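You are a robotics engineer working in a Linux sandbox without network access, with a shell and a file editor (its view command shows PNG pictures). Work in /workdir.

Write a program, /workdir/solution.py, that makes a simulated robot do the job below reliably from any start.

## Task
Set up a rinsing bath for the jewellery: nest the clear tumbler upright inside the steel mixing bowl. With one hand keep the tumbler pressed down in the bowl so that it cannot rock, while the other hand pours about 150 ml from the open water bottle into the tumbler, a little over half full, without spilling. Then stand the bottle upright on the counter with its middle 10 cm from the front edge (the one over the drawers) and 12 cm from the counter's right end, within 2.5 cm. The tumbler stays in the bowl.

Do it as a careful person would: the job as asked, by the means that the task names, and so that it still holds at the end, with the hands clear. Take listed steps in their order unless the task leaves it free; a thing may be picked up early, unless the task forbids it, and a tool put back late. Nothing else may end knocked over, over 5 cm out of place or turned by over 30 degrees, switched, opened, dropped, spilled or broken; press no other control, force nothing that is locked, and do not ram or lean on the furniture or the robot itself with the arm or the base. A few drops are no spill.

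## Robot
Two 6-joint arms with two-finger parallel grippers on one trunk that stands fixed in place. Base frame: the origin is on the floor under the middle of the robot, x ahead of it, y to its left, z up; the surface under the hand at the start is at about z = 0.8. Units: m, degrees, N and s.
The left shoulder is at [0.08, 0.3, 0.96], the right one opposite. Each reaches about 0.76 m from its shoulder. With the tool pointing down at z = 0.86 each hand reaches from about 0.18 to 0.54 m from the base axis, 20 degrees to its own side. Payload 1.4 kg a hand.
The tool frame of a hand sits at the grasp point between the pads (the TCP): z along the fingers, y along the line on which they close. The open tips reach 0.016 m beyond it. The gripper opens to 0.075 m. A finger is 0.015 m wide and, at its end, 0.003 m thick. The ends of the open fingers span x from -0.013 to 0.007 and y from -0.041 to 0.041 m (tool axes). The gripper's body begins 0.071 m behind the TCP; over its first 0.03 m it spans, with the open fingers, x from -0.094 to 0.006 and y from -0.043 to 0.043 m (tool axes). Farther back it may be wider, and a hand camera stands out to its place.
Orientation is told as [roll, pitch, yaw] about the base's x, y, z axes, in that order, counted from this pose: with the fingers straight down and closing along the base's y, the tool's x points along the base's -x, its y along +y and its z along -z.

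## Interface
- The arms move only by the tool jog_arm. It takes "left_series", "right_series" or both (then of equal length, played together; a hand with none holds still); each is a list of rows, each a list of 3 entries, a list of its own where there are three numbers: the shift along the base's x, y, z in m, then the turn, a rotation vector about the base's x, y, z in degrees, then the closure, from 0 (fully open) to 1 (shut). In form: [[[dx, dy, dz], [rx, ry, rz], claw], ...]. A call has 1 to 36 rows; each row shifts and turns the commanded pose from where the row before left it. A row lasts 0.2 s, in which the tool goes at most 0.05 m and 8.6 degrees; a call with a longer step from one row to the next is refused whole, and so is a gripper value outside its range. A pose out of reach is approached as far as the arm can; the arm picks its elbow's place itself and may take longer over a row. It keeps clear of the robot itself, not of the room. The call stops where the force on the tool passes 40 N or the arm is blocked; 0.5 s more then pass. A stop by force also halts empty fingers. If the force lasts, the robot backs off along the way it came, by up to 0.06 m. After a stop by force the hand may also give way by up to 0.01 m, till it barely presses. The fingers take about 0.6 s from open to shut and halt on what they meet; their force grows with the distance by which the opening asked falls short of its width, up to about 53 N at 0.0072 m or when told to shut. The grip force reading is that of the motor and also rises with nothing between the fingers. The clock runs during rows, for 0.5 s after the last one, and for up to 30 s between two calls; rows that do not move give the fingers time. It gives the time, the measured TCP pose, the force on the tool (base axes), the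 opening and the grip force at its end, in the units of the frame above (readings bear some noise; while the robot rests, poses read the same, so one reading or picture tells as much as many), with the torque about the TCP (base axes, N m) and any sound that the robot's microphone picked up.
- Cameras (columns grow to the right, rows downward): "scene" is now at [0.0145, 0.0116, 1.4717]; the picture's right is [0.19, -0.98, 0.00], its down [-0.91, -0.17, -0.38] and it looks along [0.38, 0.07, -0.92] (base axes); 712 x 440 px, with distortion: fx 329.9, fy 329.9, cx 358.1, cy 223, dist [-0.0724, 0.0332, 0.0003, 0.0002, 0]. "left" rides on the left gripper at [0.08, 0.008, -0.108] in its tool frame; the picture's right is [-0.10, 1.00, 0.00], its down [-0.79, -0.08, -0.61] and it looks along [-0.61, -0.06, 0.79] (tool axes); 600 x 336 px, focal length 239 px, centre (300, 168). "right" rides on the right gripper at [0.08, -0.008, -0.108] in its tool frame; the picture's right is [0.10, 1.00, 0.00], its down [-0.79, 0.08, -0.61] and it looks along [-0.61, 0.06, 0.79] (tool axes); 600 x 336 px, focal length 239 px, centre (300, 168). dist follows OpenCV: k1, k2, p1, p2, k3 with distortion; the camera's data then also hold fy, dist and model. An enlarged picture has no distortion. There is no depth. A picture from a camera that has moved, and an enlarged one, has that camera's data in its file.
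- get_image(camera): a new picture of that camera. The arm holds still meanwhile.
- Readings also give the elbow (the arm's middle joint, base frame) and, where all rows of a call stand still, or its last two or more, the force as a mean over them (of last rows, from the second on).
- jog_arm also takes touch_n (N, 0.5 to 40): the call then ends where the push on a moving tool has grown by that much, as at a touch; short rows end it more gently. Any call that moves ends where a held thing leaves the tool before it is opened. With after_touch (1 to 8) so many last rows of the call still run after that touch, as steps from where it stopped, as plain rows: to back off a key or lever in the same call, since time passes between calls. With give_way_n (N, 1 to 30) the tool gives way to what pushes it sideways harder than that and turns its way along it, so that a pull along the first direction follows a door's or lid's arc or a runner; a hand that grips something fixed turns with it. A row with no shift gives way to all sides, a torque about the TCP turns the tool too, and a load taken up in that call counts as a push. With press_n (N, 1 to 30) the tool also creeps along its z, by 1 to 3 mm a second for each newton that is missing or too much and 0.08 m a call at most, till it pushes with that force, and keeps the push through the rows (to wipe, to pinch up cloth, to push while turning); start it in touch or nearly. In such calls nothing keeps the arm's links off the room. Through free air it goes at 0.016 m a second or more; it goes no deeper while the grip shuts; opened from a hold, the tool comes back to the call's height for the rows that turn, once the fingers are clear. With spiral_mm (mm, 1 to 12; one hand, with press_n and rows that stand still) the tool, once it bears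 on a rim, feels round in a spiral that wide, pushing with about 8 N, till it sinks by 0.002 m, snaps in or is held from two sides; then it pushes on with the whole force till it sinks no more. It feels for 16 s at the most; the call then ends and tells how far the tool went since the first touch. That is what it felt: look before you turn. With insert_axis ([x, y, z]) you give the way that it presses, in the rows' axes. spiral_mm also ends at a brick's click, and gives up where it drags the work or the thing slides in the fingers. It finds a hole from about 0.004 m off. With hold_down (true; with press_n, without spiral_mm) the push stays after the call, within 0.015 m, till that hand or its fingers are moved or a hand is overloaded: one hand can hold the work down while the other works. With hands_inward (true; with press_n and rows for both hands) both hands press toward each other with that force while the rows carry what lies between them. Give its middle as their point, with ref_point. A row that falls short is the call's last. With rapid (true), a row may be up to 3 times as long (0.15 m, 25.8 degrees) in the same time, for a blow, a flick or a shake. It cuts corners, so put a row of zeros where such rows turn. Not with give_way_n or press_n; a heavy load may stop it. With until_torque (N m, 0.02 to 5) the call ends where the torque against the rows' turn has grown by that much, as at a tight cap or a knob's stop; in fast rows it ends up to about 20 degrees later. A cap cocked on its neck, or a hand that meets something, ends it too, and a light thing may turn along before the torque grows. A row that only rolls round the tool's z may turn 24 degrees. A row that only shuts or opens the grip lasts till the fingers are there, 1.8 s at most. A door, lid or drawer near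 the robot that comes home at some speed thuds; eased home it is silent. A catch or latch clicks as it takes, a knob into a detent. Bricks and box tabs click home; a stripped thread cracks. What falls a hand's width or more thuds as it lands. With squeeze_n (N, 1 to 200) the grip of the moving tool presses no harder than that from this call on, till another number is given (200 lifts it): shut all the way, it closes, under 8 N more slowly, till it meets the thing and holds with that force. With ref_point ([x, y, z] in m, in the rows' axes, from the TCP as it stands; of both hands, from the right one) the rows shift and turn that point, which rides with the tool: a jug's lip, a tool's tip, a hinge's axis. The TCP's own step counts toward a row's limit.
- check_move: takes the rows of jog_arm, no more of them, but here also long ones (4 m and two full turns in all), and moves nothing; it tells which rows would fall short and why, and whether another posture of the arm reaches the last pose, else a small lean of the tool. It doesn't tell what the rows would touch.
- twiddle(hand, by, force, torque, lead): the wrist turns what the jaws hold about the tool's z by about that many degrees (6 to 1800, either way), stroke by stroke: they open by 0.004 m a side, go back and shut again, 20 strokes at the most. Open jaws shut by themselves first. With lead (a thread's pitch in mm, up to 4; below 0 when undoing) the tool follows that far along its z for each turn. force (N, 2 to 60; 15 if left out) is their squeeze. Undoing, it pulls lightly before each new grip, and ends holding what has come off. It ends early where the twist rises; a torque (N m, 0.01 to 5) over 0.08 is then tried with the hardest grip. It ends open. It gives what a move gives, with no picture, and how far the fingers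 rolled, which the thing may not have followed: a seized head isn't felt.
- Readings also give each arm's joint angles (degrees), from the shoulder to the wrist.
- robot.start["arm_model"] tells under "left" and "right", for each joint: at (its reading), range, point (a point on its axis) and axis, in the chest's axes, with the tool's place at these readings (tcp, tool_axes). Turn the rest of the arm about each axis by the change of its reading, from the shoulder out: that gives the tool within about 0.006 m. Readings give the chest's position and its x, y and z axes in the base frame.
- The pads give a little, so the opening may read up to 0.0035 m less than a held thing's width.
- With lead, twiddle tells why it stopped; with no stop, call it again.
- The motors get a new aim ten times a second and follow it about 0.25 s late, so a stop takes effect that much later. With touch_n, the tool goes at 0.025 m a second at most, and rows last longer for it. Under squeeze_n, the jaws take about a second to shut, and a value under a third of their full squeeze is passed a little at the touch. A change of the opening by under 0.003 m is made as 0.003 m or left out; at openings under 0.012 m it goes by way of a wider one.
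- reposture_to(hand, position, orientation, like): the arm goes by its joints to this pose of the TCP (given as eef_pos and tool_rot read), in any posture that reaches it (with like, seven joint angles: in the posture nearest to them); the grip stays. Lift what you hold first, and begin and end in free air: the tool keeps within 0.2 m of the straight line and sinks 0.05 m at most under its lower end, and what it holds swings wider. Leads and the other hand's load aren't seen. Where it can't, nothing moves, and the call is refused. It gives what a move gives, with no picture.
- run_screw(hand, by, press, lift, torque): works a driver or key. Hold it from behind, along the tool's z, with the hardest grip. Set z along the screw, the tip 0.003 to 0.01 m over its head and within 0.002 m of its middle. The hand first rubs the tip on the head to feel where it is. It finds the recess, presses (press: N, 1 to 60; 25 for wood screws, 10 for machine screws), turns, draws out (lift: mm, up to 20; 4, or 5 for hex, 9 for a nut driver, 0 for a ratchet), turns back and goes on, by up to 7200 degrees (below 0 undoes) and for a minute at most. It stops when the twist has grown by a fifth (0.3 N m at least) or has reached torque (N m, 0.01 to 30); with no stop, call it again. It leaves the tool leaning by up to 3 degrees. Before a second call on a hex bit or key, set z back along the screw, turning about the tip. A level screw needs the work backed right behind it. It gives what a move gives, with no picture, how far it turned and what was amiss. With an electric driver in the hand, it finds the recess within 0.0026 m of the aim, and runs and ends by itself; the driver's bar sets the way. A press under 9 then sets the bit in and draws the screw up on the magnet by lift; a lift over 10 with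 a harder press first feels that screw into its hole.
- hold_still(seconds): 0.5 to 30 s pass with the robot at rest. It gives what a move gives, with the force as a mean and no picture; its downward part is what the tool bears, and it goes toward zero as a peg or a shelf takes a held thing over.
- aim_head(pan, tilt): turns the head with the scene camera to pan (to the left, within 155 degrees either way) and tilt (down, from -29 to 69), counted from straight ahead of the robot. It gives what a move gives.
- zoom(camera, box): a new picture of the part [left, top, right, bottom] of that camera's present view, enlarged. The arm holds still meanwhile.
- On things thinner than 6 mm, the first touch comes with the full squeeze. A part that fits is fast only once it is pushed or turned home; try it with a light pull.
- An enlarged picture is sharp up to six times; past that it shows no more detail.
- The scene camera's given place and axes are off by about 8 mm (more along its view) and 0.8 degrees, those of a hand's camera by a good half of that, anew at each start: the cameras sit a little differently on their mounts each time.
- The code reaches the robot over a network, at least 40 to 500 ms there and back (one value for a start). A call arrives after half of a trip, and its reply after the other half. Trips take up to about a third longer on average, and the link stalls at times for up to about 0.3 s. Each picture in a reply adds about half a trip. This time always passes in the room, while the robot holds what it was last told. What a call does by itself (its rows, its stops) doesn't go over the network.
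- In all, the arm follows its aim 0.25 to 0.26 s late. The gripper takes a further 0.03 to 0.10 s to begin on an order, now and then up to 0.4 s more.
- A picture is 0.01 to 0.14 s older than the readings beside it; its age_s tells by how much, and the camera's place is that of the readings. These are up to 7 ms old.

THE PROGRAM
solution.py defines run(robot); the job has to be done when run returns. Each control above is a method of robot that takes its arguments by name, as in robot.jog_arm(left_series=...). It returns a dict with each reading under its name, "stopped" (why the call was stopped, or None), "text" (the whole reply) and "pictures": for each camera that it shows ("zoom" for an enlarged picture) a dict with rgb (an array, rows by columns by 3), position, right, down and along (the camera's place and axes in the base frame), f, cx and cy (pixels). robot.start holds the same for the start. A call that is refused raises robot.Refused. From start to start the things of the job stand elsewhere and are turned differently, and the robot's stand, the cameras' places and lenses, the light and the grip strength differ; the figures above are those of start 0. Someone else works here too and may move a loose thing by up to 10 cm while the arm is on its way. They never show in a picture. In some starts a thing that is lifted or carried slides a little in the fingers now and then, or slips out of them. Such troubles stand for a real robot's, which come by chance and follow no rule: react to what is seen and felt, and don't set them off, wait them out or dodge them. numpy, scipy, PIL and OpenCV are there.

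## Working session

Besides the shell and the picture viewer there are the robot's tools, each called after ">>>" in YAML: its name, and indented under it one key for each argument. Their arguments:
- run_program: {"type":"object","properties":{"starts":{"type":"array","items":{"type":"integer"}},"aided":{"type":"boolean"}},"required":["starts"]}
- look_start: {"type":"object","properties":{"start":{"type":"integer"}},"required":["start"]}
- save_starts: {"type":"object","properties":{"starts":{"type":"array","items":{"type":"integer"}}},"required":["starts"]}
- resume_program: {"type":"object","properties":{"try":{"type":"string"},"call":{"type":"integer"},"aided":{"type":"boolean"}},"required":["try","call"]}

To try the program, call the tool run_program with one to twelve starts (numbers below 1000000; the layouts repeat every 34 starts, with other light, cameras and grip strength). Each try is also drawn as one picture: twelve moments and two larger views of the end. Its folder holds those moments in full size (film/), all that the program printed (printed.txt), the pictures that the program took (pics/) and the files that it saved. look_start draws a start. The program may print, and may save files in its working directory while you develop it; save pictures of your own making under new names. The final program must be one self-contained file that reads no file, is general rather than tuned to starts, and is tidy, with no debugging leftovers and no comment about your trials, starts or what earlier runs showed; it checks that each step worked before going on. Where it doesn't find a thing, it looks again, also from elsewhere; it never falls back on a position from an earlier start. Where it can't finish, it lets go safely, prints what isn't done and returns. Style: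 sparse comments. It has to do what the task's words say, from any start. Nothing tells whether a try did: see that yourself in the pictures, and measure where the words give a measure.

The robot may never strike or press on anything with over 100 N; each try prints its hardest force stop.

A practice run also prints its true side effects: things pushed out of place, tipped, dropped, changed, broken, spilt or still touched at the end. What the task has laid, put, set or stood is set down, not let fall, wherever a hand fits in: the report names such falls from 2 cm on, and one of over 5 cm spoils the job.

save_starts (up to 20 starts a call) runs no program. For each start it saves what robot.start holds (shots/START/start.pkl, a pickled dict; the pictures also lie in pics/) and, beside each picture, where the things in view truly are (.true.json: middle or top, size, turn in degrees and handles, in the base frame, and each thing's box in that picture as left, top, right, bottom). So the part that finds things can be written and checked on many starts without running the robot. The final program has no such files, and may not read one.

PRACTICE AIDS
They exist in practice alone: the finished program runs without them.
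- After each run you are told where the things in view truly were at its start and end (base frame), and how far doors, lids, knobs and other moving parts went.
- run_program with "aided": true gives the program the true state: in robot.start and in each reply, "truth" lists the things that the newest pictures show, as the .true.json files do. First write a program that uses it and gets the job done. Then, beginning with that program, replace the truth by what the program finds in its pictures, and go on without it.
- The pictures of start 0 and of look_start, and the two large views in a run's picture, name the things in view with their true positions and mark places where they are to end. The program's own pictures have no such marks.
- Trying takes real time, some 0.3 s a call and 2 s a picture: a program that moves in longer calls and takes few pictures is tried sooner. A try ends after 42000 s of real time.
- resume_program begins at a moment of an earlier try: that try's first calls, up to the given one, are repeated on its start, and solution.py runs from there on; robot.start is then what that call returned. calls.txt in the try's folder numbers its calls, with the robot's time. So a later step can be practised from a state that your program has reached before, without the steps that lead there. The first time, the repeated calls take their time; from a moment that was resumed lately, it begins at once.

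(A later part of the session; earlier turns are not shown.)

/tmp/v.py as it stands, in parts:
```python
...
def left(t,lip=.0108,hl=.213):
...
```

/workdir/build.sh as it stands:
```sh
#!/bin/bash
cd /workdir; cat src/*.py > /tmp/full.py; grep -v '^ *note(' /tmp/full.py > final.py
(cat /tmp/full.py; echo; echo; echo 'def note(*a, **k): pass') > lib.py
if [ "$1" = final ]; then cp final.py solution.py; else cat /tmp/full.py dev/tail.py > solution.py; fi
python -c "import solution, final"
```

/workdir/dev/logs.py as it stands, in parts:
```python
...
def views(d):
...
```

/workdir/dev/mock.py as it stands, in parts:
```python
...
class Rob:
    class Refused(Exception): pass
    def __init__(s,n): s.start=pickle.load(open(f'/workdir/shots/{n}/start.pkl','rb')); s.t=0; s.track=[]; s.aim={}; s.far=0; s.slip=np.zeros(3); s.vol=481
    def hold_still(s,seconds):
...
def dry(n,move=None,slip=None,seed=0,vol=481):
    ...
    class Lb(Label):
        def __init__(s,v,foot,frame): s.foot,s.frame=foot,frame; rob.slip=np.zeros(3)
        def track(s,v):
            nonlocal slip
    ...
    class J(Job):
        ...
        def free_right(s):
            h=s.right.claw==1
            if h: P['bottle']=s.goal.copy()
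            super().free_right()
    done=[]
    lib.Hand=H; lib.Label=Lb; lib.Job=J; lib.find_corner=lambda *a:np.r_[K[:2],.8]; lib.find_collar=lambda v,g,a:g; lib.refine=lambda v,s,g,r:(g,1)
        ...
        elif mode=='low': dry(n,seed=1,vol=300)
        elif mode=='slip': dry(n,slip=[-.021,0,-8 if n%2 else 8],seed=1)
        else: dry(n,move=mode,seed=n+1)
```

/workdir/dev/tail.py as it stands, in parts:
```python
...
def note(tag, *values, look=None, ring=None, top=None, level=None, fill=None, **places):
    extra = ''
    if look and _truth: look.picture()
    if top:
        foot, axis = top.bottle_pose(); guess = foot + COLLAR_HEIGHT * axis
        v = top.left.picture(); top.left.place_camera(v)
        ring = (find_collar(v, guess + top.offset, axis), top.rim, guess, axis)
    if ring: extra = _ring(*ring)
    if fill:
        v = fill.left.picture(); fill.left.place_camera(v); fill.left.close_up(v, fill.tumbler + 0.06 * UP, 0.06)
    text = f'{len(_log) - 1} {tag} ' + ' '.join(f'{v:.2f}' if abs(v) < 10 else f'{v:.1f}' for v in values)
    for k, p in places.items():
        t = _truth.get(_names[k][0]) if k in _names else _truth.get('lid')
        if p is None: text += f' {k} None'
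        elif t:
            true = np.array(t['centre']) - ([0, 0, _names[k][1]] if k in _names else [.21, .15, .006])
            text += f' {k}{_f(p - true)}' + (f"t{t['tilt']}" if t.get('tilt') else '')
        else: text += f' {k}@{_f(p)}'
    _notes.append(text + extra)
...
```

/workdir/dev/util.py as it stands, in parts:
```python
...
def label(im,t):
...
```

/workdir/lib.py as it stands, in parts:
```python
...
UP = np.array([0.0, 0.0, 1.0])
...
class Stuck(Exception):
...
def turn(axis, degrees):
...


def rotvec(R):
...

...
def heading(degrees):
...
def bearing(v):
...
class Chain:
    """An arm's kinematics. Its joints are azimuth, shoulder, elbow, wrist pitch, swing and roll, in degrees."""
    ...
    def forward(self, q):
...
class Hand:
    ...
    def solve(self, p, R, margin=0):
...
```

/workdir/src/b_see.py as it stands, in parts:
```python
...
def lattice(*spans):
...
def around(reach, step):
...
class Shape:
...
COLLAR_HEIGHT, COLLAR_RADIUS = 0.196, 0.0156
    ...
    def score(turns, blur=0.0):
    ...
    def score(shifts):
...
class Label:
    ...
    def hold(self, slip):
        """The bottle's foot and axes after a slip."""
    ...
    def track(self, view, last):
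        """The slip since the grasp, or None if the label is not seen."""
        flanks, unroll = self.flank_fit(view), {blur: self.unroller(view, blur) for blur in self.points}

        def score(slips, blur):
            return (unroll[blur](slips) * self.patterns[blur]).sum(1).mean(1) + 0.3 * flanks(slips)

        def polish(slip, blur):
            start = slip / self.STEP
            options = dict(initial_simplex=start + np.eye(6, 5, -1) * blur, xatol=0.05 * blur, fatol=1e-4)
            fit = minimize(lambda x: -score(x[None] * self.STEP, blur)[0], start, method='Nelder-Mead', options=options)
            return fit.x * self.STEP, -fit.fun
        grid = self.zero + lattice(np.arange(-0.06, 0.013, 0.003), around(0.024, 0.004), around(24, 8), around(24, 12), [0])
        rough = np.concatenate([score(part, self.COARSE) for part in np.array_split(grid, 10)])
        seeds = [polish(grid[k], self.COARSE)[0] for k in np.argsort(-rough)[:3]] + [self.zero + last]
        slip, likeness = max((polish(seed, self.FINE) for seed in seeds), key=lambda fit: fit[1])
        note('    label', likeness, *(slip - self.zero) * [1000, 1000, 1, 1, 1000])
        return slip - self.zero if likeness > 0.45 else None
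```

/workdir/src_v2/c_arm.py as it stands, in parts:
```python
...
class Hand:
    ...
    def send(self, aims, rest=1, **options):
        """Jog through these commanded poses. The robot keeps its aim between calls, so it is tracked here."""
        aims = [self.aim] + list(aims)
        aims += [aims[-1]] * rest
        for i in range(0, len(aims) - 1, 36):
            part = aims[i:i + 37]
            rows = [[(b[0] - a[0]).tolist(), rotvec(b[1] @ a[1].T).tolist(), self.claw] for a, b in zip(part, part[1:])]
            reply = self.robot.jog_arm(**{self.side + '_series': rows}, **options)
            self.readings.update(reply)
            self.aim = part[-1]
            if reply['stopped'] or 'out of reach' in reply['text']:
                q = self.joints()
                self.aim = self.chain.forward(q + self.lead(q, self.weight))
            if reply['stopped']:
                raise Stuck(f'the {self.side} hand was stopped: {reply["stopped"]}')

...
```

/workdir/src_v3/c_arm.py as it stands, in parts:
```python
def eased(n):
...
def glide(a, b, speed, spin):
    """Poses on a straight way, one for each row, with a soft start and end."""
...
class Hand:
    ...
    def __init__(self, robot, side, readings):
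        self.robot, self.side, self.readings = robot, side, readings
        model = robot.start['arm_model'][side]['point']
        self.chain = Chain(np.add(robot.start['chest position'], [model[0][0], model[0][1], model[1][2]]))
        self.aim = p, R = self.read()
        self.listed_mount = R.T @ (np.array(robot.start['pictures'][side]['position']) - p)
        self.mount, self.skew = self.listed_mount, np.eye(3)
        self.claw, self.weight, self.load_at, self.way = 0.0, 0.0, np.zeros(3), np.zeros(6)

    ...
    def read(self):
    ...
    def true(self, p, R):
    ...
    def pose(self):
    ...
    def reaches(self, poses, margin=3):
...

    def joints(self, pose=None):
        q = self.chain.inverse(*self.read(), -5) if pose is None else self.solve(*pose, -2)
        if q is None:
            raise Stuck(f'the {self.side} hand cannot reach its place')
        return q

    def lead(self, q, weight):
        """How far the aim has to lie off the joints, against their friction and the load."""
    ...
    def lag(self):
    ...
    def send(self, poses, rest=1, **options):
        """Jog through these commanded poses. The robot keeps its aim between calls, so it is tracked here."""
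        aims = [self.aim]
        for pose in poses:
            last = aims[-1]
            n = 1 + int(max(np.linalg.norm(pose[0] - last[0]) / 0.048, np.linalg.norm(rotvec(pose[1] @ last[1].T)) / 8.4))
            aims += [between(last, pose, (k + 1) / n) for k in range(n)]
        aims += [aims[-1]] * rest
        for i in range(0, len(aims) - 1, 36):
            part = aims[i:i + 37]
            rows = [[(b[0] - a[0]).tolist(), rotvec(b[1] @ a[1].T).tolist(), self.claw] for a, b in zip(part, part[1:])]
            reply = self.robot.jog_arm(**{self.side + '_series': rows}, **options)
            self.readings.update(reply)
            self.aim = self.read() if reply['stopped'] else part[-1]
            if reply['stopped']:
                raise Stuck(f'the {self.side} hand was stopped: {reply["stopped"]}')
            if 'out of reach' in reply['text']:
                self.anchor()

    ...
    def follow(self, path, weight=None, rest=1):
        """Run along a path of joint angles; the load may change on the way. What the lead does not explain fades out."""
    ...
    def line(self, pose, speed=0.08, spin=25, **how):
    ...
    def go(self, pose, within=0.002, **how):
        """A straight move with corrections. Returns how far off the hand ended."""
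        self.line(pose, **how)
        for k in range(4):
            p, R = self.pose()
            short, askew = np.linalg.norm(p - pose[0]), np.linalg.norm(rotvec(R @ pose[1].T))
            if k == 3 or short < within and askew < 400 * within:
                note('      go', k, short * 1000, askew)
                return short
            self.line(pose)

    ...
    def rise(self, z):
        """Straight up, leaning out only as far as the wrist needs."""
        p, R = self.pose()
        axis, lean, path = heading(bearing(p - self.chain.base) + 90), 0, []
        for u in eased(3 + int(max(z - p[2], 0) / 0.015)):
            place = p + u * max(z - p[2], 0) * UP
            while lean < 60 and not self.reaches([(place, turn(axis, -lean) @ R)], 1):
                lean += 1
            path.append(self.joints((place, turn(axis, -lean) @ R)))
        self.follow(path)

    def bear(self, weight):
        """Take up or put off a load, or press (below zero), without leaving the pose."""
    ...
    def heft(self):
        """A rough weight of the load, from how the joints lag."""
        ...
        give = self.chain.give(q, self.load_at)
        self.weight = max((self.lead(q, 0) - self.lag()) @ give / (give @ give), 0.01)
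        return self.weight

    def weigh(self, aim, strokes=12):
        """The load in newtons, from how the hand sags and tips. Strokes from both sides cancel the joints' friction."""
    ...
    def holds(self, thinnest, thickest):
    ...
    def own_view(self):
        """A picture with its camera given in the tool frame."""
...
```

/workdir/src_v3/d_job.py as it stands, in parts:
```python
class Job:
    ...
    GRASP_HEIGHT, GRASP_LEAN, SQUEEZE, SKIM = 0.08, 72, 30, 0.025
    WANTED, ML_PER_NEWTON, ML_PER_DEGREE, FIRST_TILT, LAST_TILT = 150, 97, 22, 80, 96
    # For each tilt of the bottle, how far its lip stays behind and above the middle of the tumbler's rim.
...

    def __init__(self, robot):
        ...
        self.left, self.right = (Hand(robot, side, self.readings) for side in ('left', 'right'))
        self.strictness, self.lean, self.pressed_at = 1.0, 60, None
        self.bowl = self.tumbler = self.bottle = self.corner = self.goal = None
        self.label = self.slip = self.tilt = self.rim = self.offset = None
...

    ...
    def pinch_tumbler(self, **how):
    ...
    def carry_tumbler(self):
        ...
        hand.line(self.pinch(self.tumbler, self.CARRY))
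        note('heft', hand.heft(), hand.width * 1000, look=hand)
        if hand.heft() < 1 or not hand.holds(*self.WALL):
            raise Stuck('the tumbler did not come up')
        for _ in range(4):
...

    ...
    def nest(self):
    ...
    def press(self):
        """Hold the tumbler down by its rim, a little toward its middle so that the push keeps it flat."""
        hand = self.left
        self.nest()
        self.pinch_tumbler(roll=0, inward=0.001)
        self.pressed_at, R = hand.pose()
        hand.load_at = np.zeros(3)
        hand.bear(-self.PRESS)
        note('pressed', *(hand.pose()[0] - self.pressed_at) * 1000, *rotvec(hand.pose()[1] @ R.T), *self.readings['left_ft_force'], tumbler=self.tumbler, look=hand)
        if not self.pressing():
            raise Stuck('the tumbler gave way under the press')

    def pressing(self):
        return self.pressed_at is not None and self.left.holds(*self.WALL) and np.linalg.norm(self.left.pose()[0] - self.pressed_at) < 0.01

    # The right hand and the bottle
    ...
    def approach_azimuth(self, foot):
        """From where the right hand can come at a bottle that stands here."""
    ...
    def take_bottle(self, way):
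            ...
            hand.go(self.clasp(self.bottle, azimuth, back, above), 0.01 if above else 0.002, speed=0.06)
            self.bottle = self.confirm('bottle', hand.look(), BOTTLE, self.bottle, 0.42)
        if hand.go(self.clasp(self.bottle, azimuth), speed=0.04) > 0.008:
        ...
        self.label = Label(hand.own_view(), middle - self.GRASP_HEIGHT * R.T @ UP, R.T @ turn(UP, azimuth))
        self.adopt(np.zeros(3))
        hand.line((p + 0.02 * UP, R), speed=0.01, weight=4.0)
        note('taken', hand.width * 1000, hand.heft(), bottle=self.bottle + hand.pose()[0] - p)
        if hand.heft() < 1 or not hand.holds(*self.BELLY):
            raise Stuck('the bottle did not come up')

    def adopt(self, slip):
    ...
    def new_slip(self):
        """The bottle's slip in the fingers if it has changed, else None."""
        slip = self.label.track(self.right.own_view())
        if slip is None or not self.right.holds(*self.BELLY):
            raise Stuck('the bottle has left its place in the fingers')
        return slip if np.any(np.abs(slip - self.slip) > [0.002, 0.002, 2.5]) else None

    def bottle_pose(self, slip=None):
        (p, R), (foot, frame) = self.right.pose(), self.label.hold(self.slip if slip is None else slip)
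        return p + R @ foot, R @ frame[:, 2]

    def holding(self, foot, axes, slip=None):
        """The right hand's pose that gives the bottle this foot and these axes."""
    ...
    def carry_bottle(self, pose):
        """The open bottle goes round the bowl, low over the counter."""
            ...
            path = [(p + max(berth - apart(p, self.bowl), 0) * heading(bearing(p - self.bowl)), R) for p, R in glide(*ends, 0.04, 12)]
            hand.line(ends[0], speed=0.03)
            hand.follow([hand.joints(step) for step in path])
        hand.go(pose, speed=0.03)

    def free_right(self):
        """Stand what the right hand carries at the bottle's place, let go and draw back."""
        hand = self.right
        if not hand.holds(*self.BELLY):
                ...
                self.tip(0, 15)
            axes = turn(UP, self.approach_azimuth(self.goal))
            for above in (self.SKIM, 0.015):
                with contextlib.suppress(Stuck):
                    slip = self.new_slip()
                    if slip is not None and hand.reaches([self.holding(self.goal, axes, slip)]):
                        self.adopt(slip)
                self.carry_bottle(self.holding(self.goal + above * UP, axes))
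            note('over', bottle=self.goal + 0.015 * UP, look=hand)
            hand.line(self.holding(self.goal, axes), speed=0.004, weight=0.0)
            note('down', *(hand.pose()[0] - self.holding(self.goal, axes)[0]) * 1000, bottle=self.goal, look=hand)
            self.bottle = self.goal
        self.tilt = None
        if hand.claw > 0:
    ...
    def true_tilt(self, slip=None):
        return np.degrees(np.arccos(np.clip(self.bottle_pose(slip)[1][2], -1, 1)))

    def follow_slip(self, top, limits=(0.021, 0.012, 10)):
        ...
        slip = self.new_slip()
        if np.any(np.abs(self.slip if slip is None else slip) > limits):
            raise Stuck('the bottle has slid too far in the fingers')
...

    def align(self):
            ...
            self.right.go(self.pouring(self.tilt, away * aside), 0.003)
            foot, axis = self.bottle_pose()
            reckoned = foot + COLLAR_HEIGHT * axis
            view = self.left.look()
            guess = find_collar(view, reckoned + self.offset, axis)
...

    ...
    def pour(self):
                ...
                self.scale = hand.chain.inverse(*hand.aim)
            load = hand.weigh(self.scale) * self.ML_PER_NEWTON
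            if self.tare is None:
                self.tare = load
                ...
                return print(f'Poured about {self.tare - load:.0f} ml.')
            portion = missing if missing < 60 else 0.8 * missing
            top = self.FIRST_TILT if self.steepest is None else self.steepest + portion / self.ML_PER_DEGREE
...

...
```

```bash
cd /workdir; python - <<'E'
def edit(path, *pairs):
    s=open(path).read()
    for a,b in pairs:
        assert s.count(a)==1,(path,a,s.count(a))
        s=s.replace(a,b)
    open(path,'w').write(s)
edit('src/b_see.py',
('''        grid = self.zero + lattice(np.arange(-0.06, 0.013, 0.003), around(0.024, 0.004), around(24, 8), around(24, 12), [0])
        rough = np.concatenate([score(part, self.COARSE) for part in np.array_split(grid, 10)])
        seeds = [polish(grid[k], self.COARSE)[0] for k in np.argsort(-rough)[:3]] + [self.zero + last]
        slip, likeness = max((polish(seed, self.FINE) for seed in seeds), key=lambda fit: fit[1])
''','''        fits = [polish(self.zero + last, self.FINE)]
        if fits[0][1] < 1.08:
            grid = self.zero + lattice(np.arange(-0.06, 0.013, 0.003), around(0.028, 0.004), around(48, 8), around(24, 12), [0])
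            rough = np.concatenate([score(part, self.COARSE) for part in np.array_split(grid, 20)])
            fits += [polish(polish(grid[k], self.COARSE)[0], self.FINE) for k in np.argsort(-rough)[:6]]
        slip, likeness = max(fits, key=lambda fit: fit[1])
'''),
('likeness > 0.45','likeness > 0.6'))
edit('src/c_arm.py',
('''        self.robot, self.side, self.readings = robot, side, readings
''','''        self.robot, self.side, self.readings, self.other = robot, side, readings, None
'''),
('''            self.aim = self.read() if reply['stopped'] else part[-1]
            if reply['stopped']:
''','''            self.aim = part[-1]
            if reply['stopped']:
                # A stop sets the aims of both hands to where they are, which also ends a press.
                for hand in (self, self.other):
                    hand.aim, hand.weight = hand.read(), max(hand.weight, 0)
'''),
('''    def joints(self, pose=None):
''','''    def nearest(self, p, R):
        """This pose, leaning out or in only as far as the wrist needs."""
        axis = heading(bearing(p - self.chain.base) + 90)
        poses = ((p, turn(axis, lean) @ R) for lean in sorted(range(-60, 61), key=abs))
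        return next((pose for pose in poses if self.reaches([pose], 1)), (p, R))

    def joints(self, pose=None):
'''),
('''        """Straight up, leaning out only as far as the wrist needs."""
        p, R = self.pose()
        axis, lean, path = heading(bearing(p - self.chain.base) + 90), 0, []
        for u in eased(3 + int(max(z - p[2], 0) / 0.015)):
            place = p + u * max(z - p[2], 0) * UP
            while lean < 60 and not self.reaches([(place, turn(axis, -lean) @ R)], 1):
                lean += 1
            path.append(self.joints((place, turn(axis, -lean) @ R)))
        self.follow(path)
''','''        p, R = self.pose()
        lift = max(z - p[2], 0)
        self.follow([self.joints(self.nearest(p + u * lift * UP, R)) for u in eased(3 + int(lift / 0.015))])
'''),
('''        self.weight = max((self.lead(q, 0) - self.lag()) @ give / (give @ give), 0.01)
        return self.weight
''','''        return max((self.lead(q, 0) - self.lag()) @ give / (give @ give), 0.01)

    def lightened(self):
        return self.heft() < 0.72 * self.weight
'''))
edit('src/d_job.py',
('150, 97, 22','150, 93, 22'),
('''        self.strictness, self.lean, self.pressed_at = 1.0, 60, None
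''','''        self.left.other, self.right.other = self.right, self.left
        self.strictness, self.lean, self.pressed_at, self.bottle_weight = 1.0, 60, None, 4.3
'''),
('tries=7','tries=10'),
('''        note('heft', hand.heft(), hand.width * 1000, look=hand)
        if hand.heft() < 1 or not hand.holds(*self.WALL):
''','''        hand.weight = hand.heft()
        note('heft', hand.weight, hand.width * 1000, look=hand)
        if hand.weight < 1 or not hand.holds(*self.WALL):
'''),
('''        self.nest()
        self.pinch_tumbler(roll=0, inward=0.001)
        self.pressed_at, R = hand.pose()
        hand.load_at = np.zeros(3)
        hand.bear(-self.PRESS)
        note('pressed', *(hand.pose()[0] - self.pressed_at) * 1000, *rotvec(hand.pose()[1] @ R.T), *self.readings['left_ft_force'], tumbler=self.tumbler, look=hand)
''','''        if not self.on_rim():
            self.nest()
            self.pinch_tumbler(roll=0, inward=0.001)
            self.pressed_at, hand.load_at = hand.pose()[0], np.zeros(3)
        hand.bear(-self.PRESS)
        note('pressed', *(hand.pose()[0] - self.pressed_at) * 1000, *self.readings['left_ft_force'], tumbler=self.tumbler, look=hand)
'''),
('''    def pressing(self):
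        return self.pressed_at is not None and self.left.holds(*self.WALL) and np.linalg.norm(self.left.pose()[0] - self.pressed_at) < 0.01
''','''    def on_rim(self):
        hand = self.left
        return self.pressed_at is not None and hand.holds(*self.WALL) and np.linalg.norm(hand.pose()[0] - self.pressed_at) < 0.01

    def pressing(self):
        return self.on_rim() and self.left.weight < 0
'''),
("BOTTLE, self.bottle, 0.42)","BOTTLE, self.bottle, 0.38)"),
('''        self.adopt(np.zeros(3))
        hand.line((p + 0.02 * UP, R), speed=0.01, weight=4.0)
        note('taken', hand.width * 1000, hand.heft(), bottle=self.bottle + hand.pose()[0] - p)
        if hand.heft() < 1 or not hand.holds(*self.BELLY):
            raise Stuck('the bottle did not come up')
''','''        self.adopt(np.zeros(5))
        hand.line((p + 0.022 * UP, R), speed=0.01, weight=self.bottle_weight)
        note('taken', hand.width * 1000, hand.heft(), bottle=self.bottle + hand.pose()[0] - p)
        hangs = self.hanging()
        if hangs:
            hand.weight = self.bottle_weight = hand.heft()
        if not hangs:
            raise Stuck('the bottle did not come up')
'''),
('''        slip = self.label.track(self.right.own_view())
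''','''        slip = self.label.track(self.right.own_view(), self.slip)
'''),
('''        return slip if np.any(np.abs(slip - self.slip) > [0.002, 0.002, 2.5]) else None

    def bottle_pose(self, slip=None):
        (p, R), (foot, frame) = self.right.pose(), self.label.hold(self.slip if slip is None else slip)
        return p + R @ foot, R @ frame[:, 2]
''','''        return slip if np.any(np.abs(slip - self.slip)[:3] > [0.002, 0.002, 1]) else None

    def hanging(self):
        """Take note of a slip, and tell whether the bottle still hangs clear of the counter."""
        slip = self.new_slip()
        if slip is not None:
            self.adopt(slip)
        room = self.bottle_pose()[0][2] - 0.032 * np.sin(np.radians(self.true_tilt())) - self.goal[2]
        note('    room', room * 1000, self.right.heft(), self.right.weight)
        return room > (0.02 if self.right.lightened() else 0.004)

    def bottle_pose(self, slip=None):
        (p, R), (foot, frame) = self.right.pose(), self.label.hold(self.slip if slip is None else slip)
        return p + R @ foot, R @ frame
'''),
('''            hand.line(ends[0], speed=0.03)
            hand.follow([hand.joints(step) for step in path])
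        hand.go(pose, speed=0.03)
''','''            pieces = [glide(start, ends[0], 0.03, 12)] + [path[k:k + 3] for k in range(0, len(path), 3)]
            for piece in pieces:
                hand.follow([hand.joints(hand.nearest(*step)) for step in piece])
                note('      piece', hand.heft(), hand.weight, *(hand.pose()[0] - piece[-1][0]) * 1000)
                if hand.lightened() and not self.hanging():
                    raise Stuck('the bottle has slid down onto the counter')
        hand.go(pose, speed=0.03)

    def lower_bottle(self):
        """Stand the bottle upright on the counter below it."""
        hand, (foot, axes) = self.right, self.bottle_pose()
        self.bottle = np.r_[foot[:2], self.goal[2]]
        upright = Rot.align_vectors([UP], [axes[:, 2]])[0].as_matrix() @ axes
        note('over', self.true_tilt(), bottle=foot, look=hand)
        hand.line(hand.nearest(*self.holding(self.bottle, upright)), speed=0.004, spin=4, weight=0.0)
        note('down', *(self.bottle_pose()[0] - self.bottle) * 1000, self.true_tilt(), bottle=self.bottle, look=hand)
'''),
('''        """Stand what the right hand carries at the bottle's place, let go and draw back."""
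''','''        """Stand the bottle at its place, or where it is if it has slid down; then let go and draw back."""
'''),
('''            axes = turn(UP, self.approach_azimuth(self.goal))
            for above in (self.SKIM, 0.015):
                with contextlib.suppress(Stuck):
                    slip = self.new_slip()
                    if slip is not None and hand.reaches([self.holding(self.goal, axes, slip)]):
                        self.adopt(slip)
                self.carry_bottle(self.holding(self.goal + above * UP, axes))
            note('over', bottle=self.goal + 0.015 * UP, look=hand)
            hand.line(self.holding(self.goal, axes), speed=0.004, weight=0.0)
            note('down', *(hand.pose()[0] - self.holding(self.goal, axes)[0]) * 1000, bottle=self.goal, look=hand)
            self.bottle = self.goal
''','''            axes = turn(UP, self.approach_azimuth(self.goal))
            for above in (self.SKIM, 0.015):
                hangs = not hand.lightened()
                with contextlib.suppress(Stuck):
                    hangs = self.hanging()
                if not hangs:
                    break
                self.carry_bottle(hand.nearest(*self.holding(self.goal + above * UP, axes)))
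            self.lower_bottle()
'''),
("np.clip(self.bottle_pose(slip)[1][2], -1, 1)","np.clip(self.bottle_pose(slip)[1][2, 2], -1, 1)"),
("np.abs(self.slip if slip is None else slip) > limits","np.abs(self.slip if slip is None else slip)[:3] > limits"),
('''            foot, axis = self.bottle_pose()
            reckoned = foot + COLLAR_HEIGHT * axis
''','''            foot, axes = self.bottle_pose()
            axis = axes[:, 2]
            reckoned = foot + COLLAR_HEIGHT * axis
'''),
('''            load = hand.weigh(self.scale) * self.ML_PER_NEWTON
''','''            self.bottle_weight = hand.weigh(self.scale)
            load = self.bottle_weight * self.ML_PER_NEWTON
'''),
('missing < 60','missing < 50'),
)
edit('src/d_job.py',
('''        hangs = self.hanging()
        if hangs:
            hand.weight = self.bottle_weight = hand.heft()
        if not hangs:
            raise Stuck('the bottle did not come up')
''','''        if not self.hanging():
            raise Stuck('the bottle did not come up')
        hand.weight = hand.heft()
'''))
edit('dev/tail.py',("foot, axis = top.bottle_pose(); guess","foot, axis = top.bottle_pose(); axis = axis[:, 2]; guess"))
edit('dev/mock.py',
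("s.slip=np.zeros(3); s.vol","s.slip=np.zeros(5); s.vol"),
("rob.slip=np.zeros(3)\n        def track(s,v):","rob.slip=np.zeros(5)\n        def track(s,v,last):"),
("slip=[-.021,0,-8 if n%2 else 8]","slip=[-.021,0,-8 if n%2 else 8,0,0]"),
("if h: P['bottle']=s.goal.copy()\n            super().free_right()","super().free_right()\n        def lower_bottle(s): super().lower_bottle(); P['bottle']=s.bottle.copy()"))
E
./build.sh; (python dev/mock.py plain 0 3 6 9 12 17 18 19 20 > /tmp/o1.txt 2>&1 & python dev/mock.py slip 0 1 4 7 22 23 26 27 > /tmp/o2.txt 2>&1; wait); cat /tmp/o1.txt /tmp/o2.txt
```

```text
0  t=441 lean 60 Poured about 149 ml. Done.  {'l-bowl': (8, 'lower_tumbler'), 'r-bot': (8, 'survey0.89')}
3  t=449 lean 60 Poured about 149 ml. Done.  {'l-bowl': (8, 'lower_tumbler')}
6  t=445 lean 60 Poured about 149 ml. Done.  {'l-bowl': (8, 'lower_tumbler')}
9  t=445 lean 60 Poured about 149 ml. Done.  {'l-bowl': (8, 'lower_tumbler')}
12  t=452 lean 60 Poured about 149 ml. Done.  {'l-bowl': (8, 'lower_tumbler')}
17  t=431 lean 60 Poured about 149 ml. Done.  {'l-bowl': (8, 'lower_tumbler')}
18  t=452 lean 60 Poured about 149 ml. Done.  {'l-bowl': (8, 'lower_tumbler')}
19  t=449 lean 60 Poured about 149 ml. Done.  {'l-bowl': (8, 'lower_tumbler'), 'r-bot': (11, 'survey0.89')}
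20  t=454 lean 60 Poured about 149 ml. Done.  {'l-bowl': (8, 'lower_tumbler')}
0  t=455 lean 60 the bottle has slid too far in the fingers; trying again Poured about 147 ml. Done.  {'l-bowl': (8, 'lower_tumbler'), 'r-bot': (8, 'survey0.89')}
1  t=454 lean 60 the bottle has slid too far in the fingers; trying again Poured about 147 ml. Done.  {'arms': (5, 'tip72'), 'l-bowl': (8, 'lower_tumbler'), 'r-bowl': (11, 'tip'), 'r-tum': (10, 'tip')}
4  t=461 lean 60 the bottle has slid too far in the fingers; trying again Poured about 147 ml. Done.  {'l-bowl': (8, 'lower_tumbler')}
7  t=467 lean 60 the bottle has slid too far in the fingers; trying again Poured about 147 ml. Done.  {'arms': (0, 'tip72'), 'l-bowl': (8, 'lower_tumbler'), 'r-bowl': (11, 'tip'), 'r-tum': (10, 'tip')}
22  t=474 lean 60 the bottle has slid too far in the fingers; trying again Poured about 147 ml. Done.  {'l-bowl': (8, 'lower_tumbler')}
23  t=449 lean 60 the bottle has slid too far in the fingers; trying again Poured about 147 ml. Done.  {'arms': (9, 'tip72'), 'l-bowl': (8, 'lower_tumbler'), 'r-bowl': (11, 'tip'), 'r-tum': (10, 'tip')}
26  t=480 lean 60 the bottle has slid too far in the fingers; trying again Poured about 147 ml. Done.  {'l-bowl': (8, 'lower_tumbler')}
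27  t=458 lean 60 the bottle has slid too far in the fingers; trying again Poured about 147 ml. Done.  {'arms': (5, 'tip72'), 'l-bowl': (8, 'lower_tumbler'), 'r-bowl': (11, 'tip'), 'r-tum': (10, 'tip')}
```

```bash
cd /workdir; python - <<'E'
s=open('src/d_job.py').read()
a="upright = Rot.align_vectors([UP], [axes[:, 2]])[0].as_matrix() @ axes"
assert a in s
s=s.replace(a,"upright = turn(heading(bearing(axes[:, 2]) - 90), self.true_tilt()) @ axes")
open('src/d_job.py','w').write(s)
E
./build.sh; tail -12 runs/015_start1020/notes.txt; python - <<'E'
import sys; sys.path[:0]=['/workdir/dev','/workdir']
from logs import *; from lib import *
ax=turn(heading(40),12)@turn(UP,70); t=np.degrees(np.arccos(ax[2,2])); print(np.round(turn(heading(bearing(ax[:,2])-90),t)@ax,3)[:,2])
V,log=views('015_start1020')
for n in [n for n in sorted(V) if V[n].side=='right'][-2:]: print(n)
h=V[[n for n in sorted(V) if V[n].side=='right'][-1]].hand
for i in range(len(log)-12,len(log)):
    e=log[i][2]
    if 'right_series' in log[i][1]:
        h.readings.update(e); p,R=h.pose(); print(i,p,np.round(h.joints()))
        print([ (None if h.solve(*h.nearest(p+z*UP,R)) is None else round(np.linalg.norm(rotvec(h.nearest(p+z*UP,R)[1]@R.T)))) for z in np.linspace(0,1.07-p[2],8)])
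E
```

```text
47 again 0.51 bottle@[382,-202,802]
47 corner  corner@[360,-402,800]
48       swept 2.01 0.53
49       go 0.00 2.78 0.58
50 confirm 0.35 -3.25 4.00 10.2 bottle@[378,-198,812]
50 RETRY the bottle is not where it was seen 
51 RETRY the right hand cannot reach its place 
52 RETRY the right hand cannot reach its place 
52 RETRY the right hand cannot reach its place 
52 RETRY the right hand cannot reach its place 
52 RETRY the right hand cannot reach its place 
52 RETRY the right hand cannot reach its place 
[-0.  0.  1.]
47
50
46 [ 0.26469483 -0.23968772  1.06828217] [ 16. -14.  97.  83.  -2.   0.]
[0, 0, 0, 0, 0, 0, 0, 0]
48 [ 0.31486404 -0.2785273   0.98303686] [-26. -29. 144.  31. -63. -52.]
[0, 0, 0, 0, 0, 0, 0, 0]
49 [ 0.31411676 -0.27501731  0.97994768] [-25. -28. 145.  31. -63. -51.]
[0, 0, 0, 0, 0, 0, 0, 0]
51 [ 0.27192167 -0.3174056   0.99881112] [-45. -19. 132.  77. -68. -98.]
[0, 0, 0, 1, None, None, None, None]
52 [ 0.2722272  -0.31741385  1.01750573] [-45. -19. 128.  81. -68. -98.]
[0, 0, 0, None, None, None, None, None]
```

```bash
cd /workdir; python - <<'E'
s=open('src/c_arm.py').read()
a=s[s.index("        poses = ((p, turn(axis, lean)"):s.index("    def joints(self, pose=None)")]
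s=s.replace(a,'''        for lean in sorted(range(-60, 61), key=abs):
            if self.reaches([(p, turn(axis, lean) @ R)], 1):
                return p, turn(axis, lean) @ R
        q = self.solve(p, R, -45)
        return (p, R) if q is None else self.true(*self.chain.forward(np.clip(q, Chain.LOW + 1, Chain.HIGH - 1)))

''')
s=s.replace('"""This pose, leaning out or in only as far as the wrist needs."""','"""This pose, leaning out or in only as far as the wrist needs; failing that, as near as the joints go."""')
open('src/c_arm.py','w').write(s)
E
./build.sh; python - <<'E'
import sys; sys.path[:0]=['/workdir/dev','/workdir']
from logs import *; from lib import *
V,log=views('015_start1020')
h=V[[n for n in sorted(V) if V[n].side=='right'][-1]].hand
h.readings.update(log[51][2]); p,R=h.pose()
for z in np.linspace(0,1.07-p[2],8):
    a=h.nearest(p+z*UP,R); print(np.round(a[0],3),np.round(h.joints(a)))
E
(python dev/mock.py bottle 0 3 6 28 29 > /tmp/o1.txt 2>&1 & python dev/mock.py low 32 33 > /tmp/o2.txt 2>&1; wait); cat /tmp/o1.txt /tmp/o2.txt
```

```text
[ 0.272 -0.317  0.999] [-45. -19. 132.  77. -68. -98.]
[ 0.272 -0.317  1.009] [-45. -19. 130.  79. -68. -98.]
[ 0.272 -0.317  1.019] [-45. -19. 128.  82. -68. -98.]
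[ 0.272 -0.317  1.029] [-45. -19. 125.  84. -67. -97.]
[ 0.277 -0.322  1.039] [-45. -19. 124.  84. -68. -98.]
[ 0.282 -0.327  1.048] [-45. -19. 121.  84. -68. -98.]
[ 0.286 -0.332  1.058] [-45. -19. 119.  84. -68. -98.]
[ 0.291 -0.337  1.069] [-45. -19. 116.  84. -68. -98.]
0 bottle t=391 lean 60 Poured about 149 ml. Done.  {'l-bowl': (8, 'lower_tumbler'), 'r-bot': (8, 'survey0.89')}
3 bottle t=399 lean 60 Poured about 149 ml. Done.  {'l-bowl': (8, 'lower_tumbler')}
6 bottle t=399 lean 60 Poured about 149 ml. Done.  {'l-bowl': (8, 'lower_tumbler')}
28 bottle t=399 lean 60 Poured about 149 ml. Done.  {'l-bowl': (8, 'lower_tumbler')}
29 bottle t=397 lean 60 Poured about 149 ml. Done.  {'l-bowl': (8, 'lower_tumbler')}
32  t=457 lean 60 Poured about 146 ml. Done.  {'l-bowl': (8, 'lower_tumbler'), 'r-bot': (8, 'survey0.89')}
33  t=459 lean 60 Poured about 146 ml. Done.  {'l-bowl': (8, 'lower_tumbler')}
```

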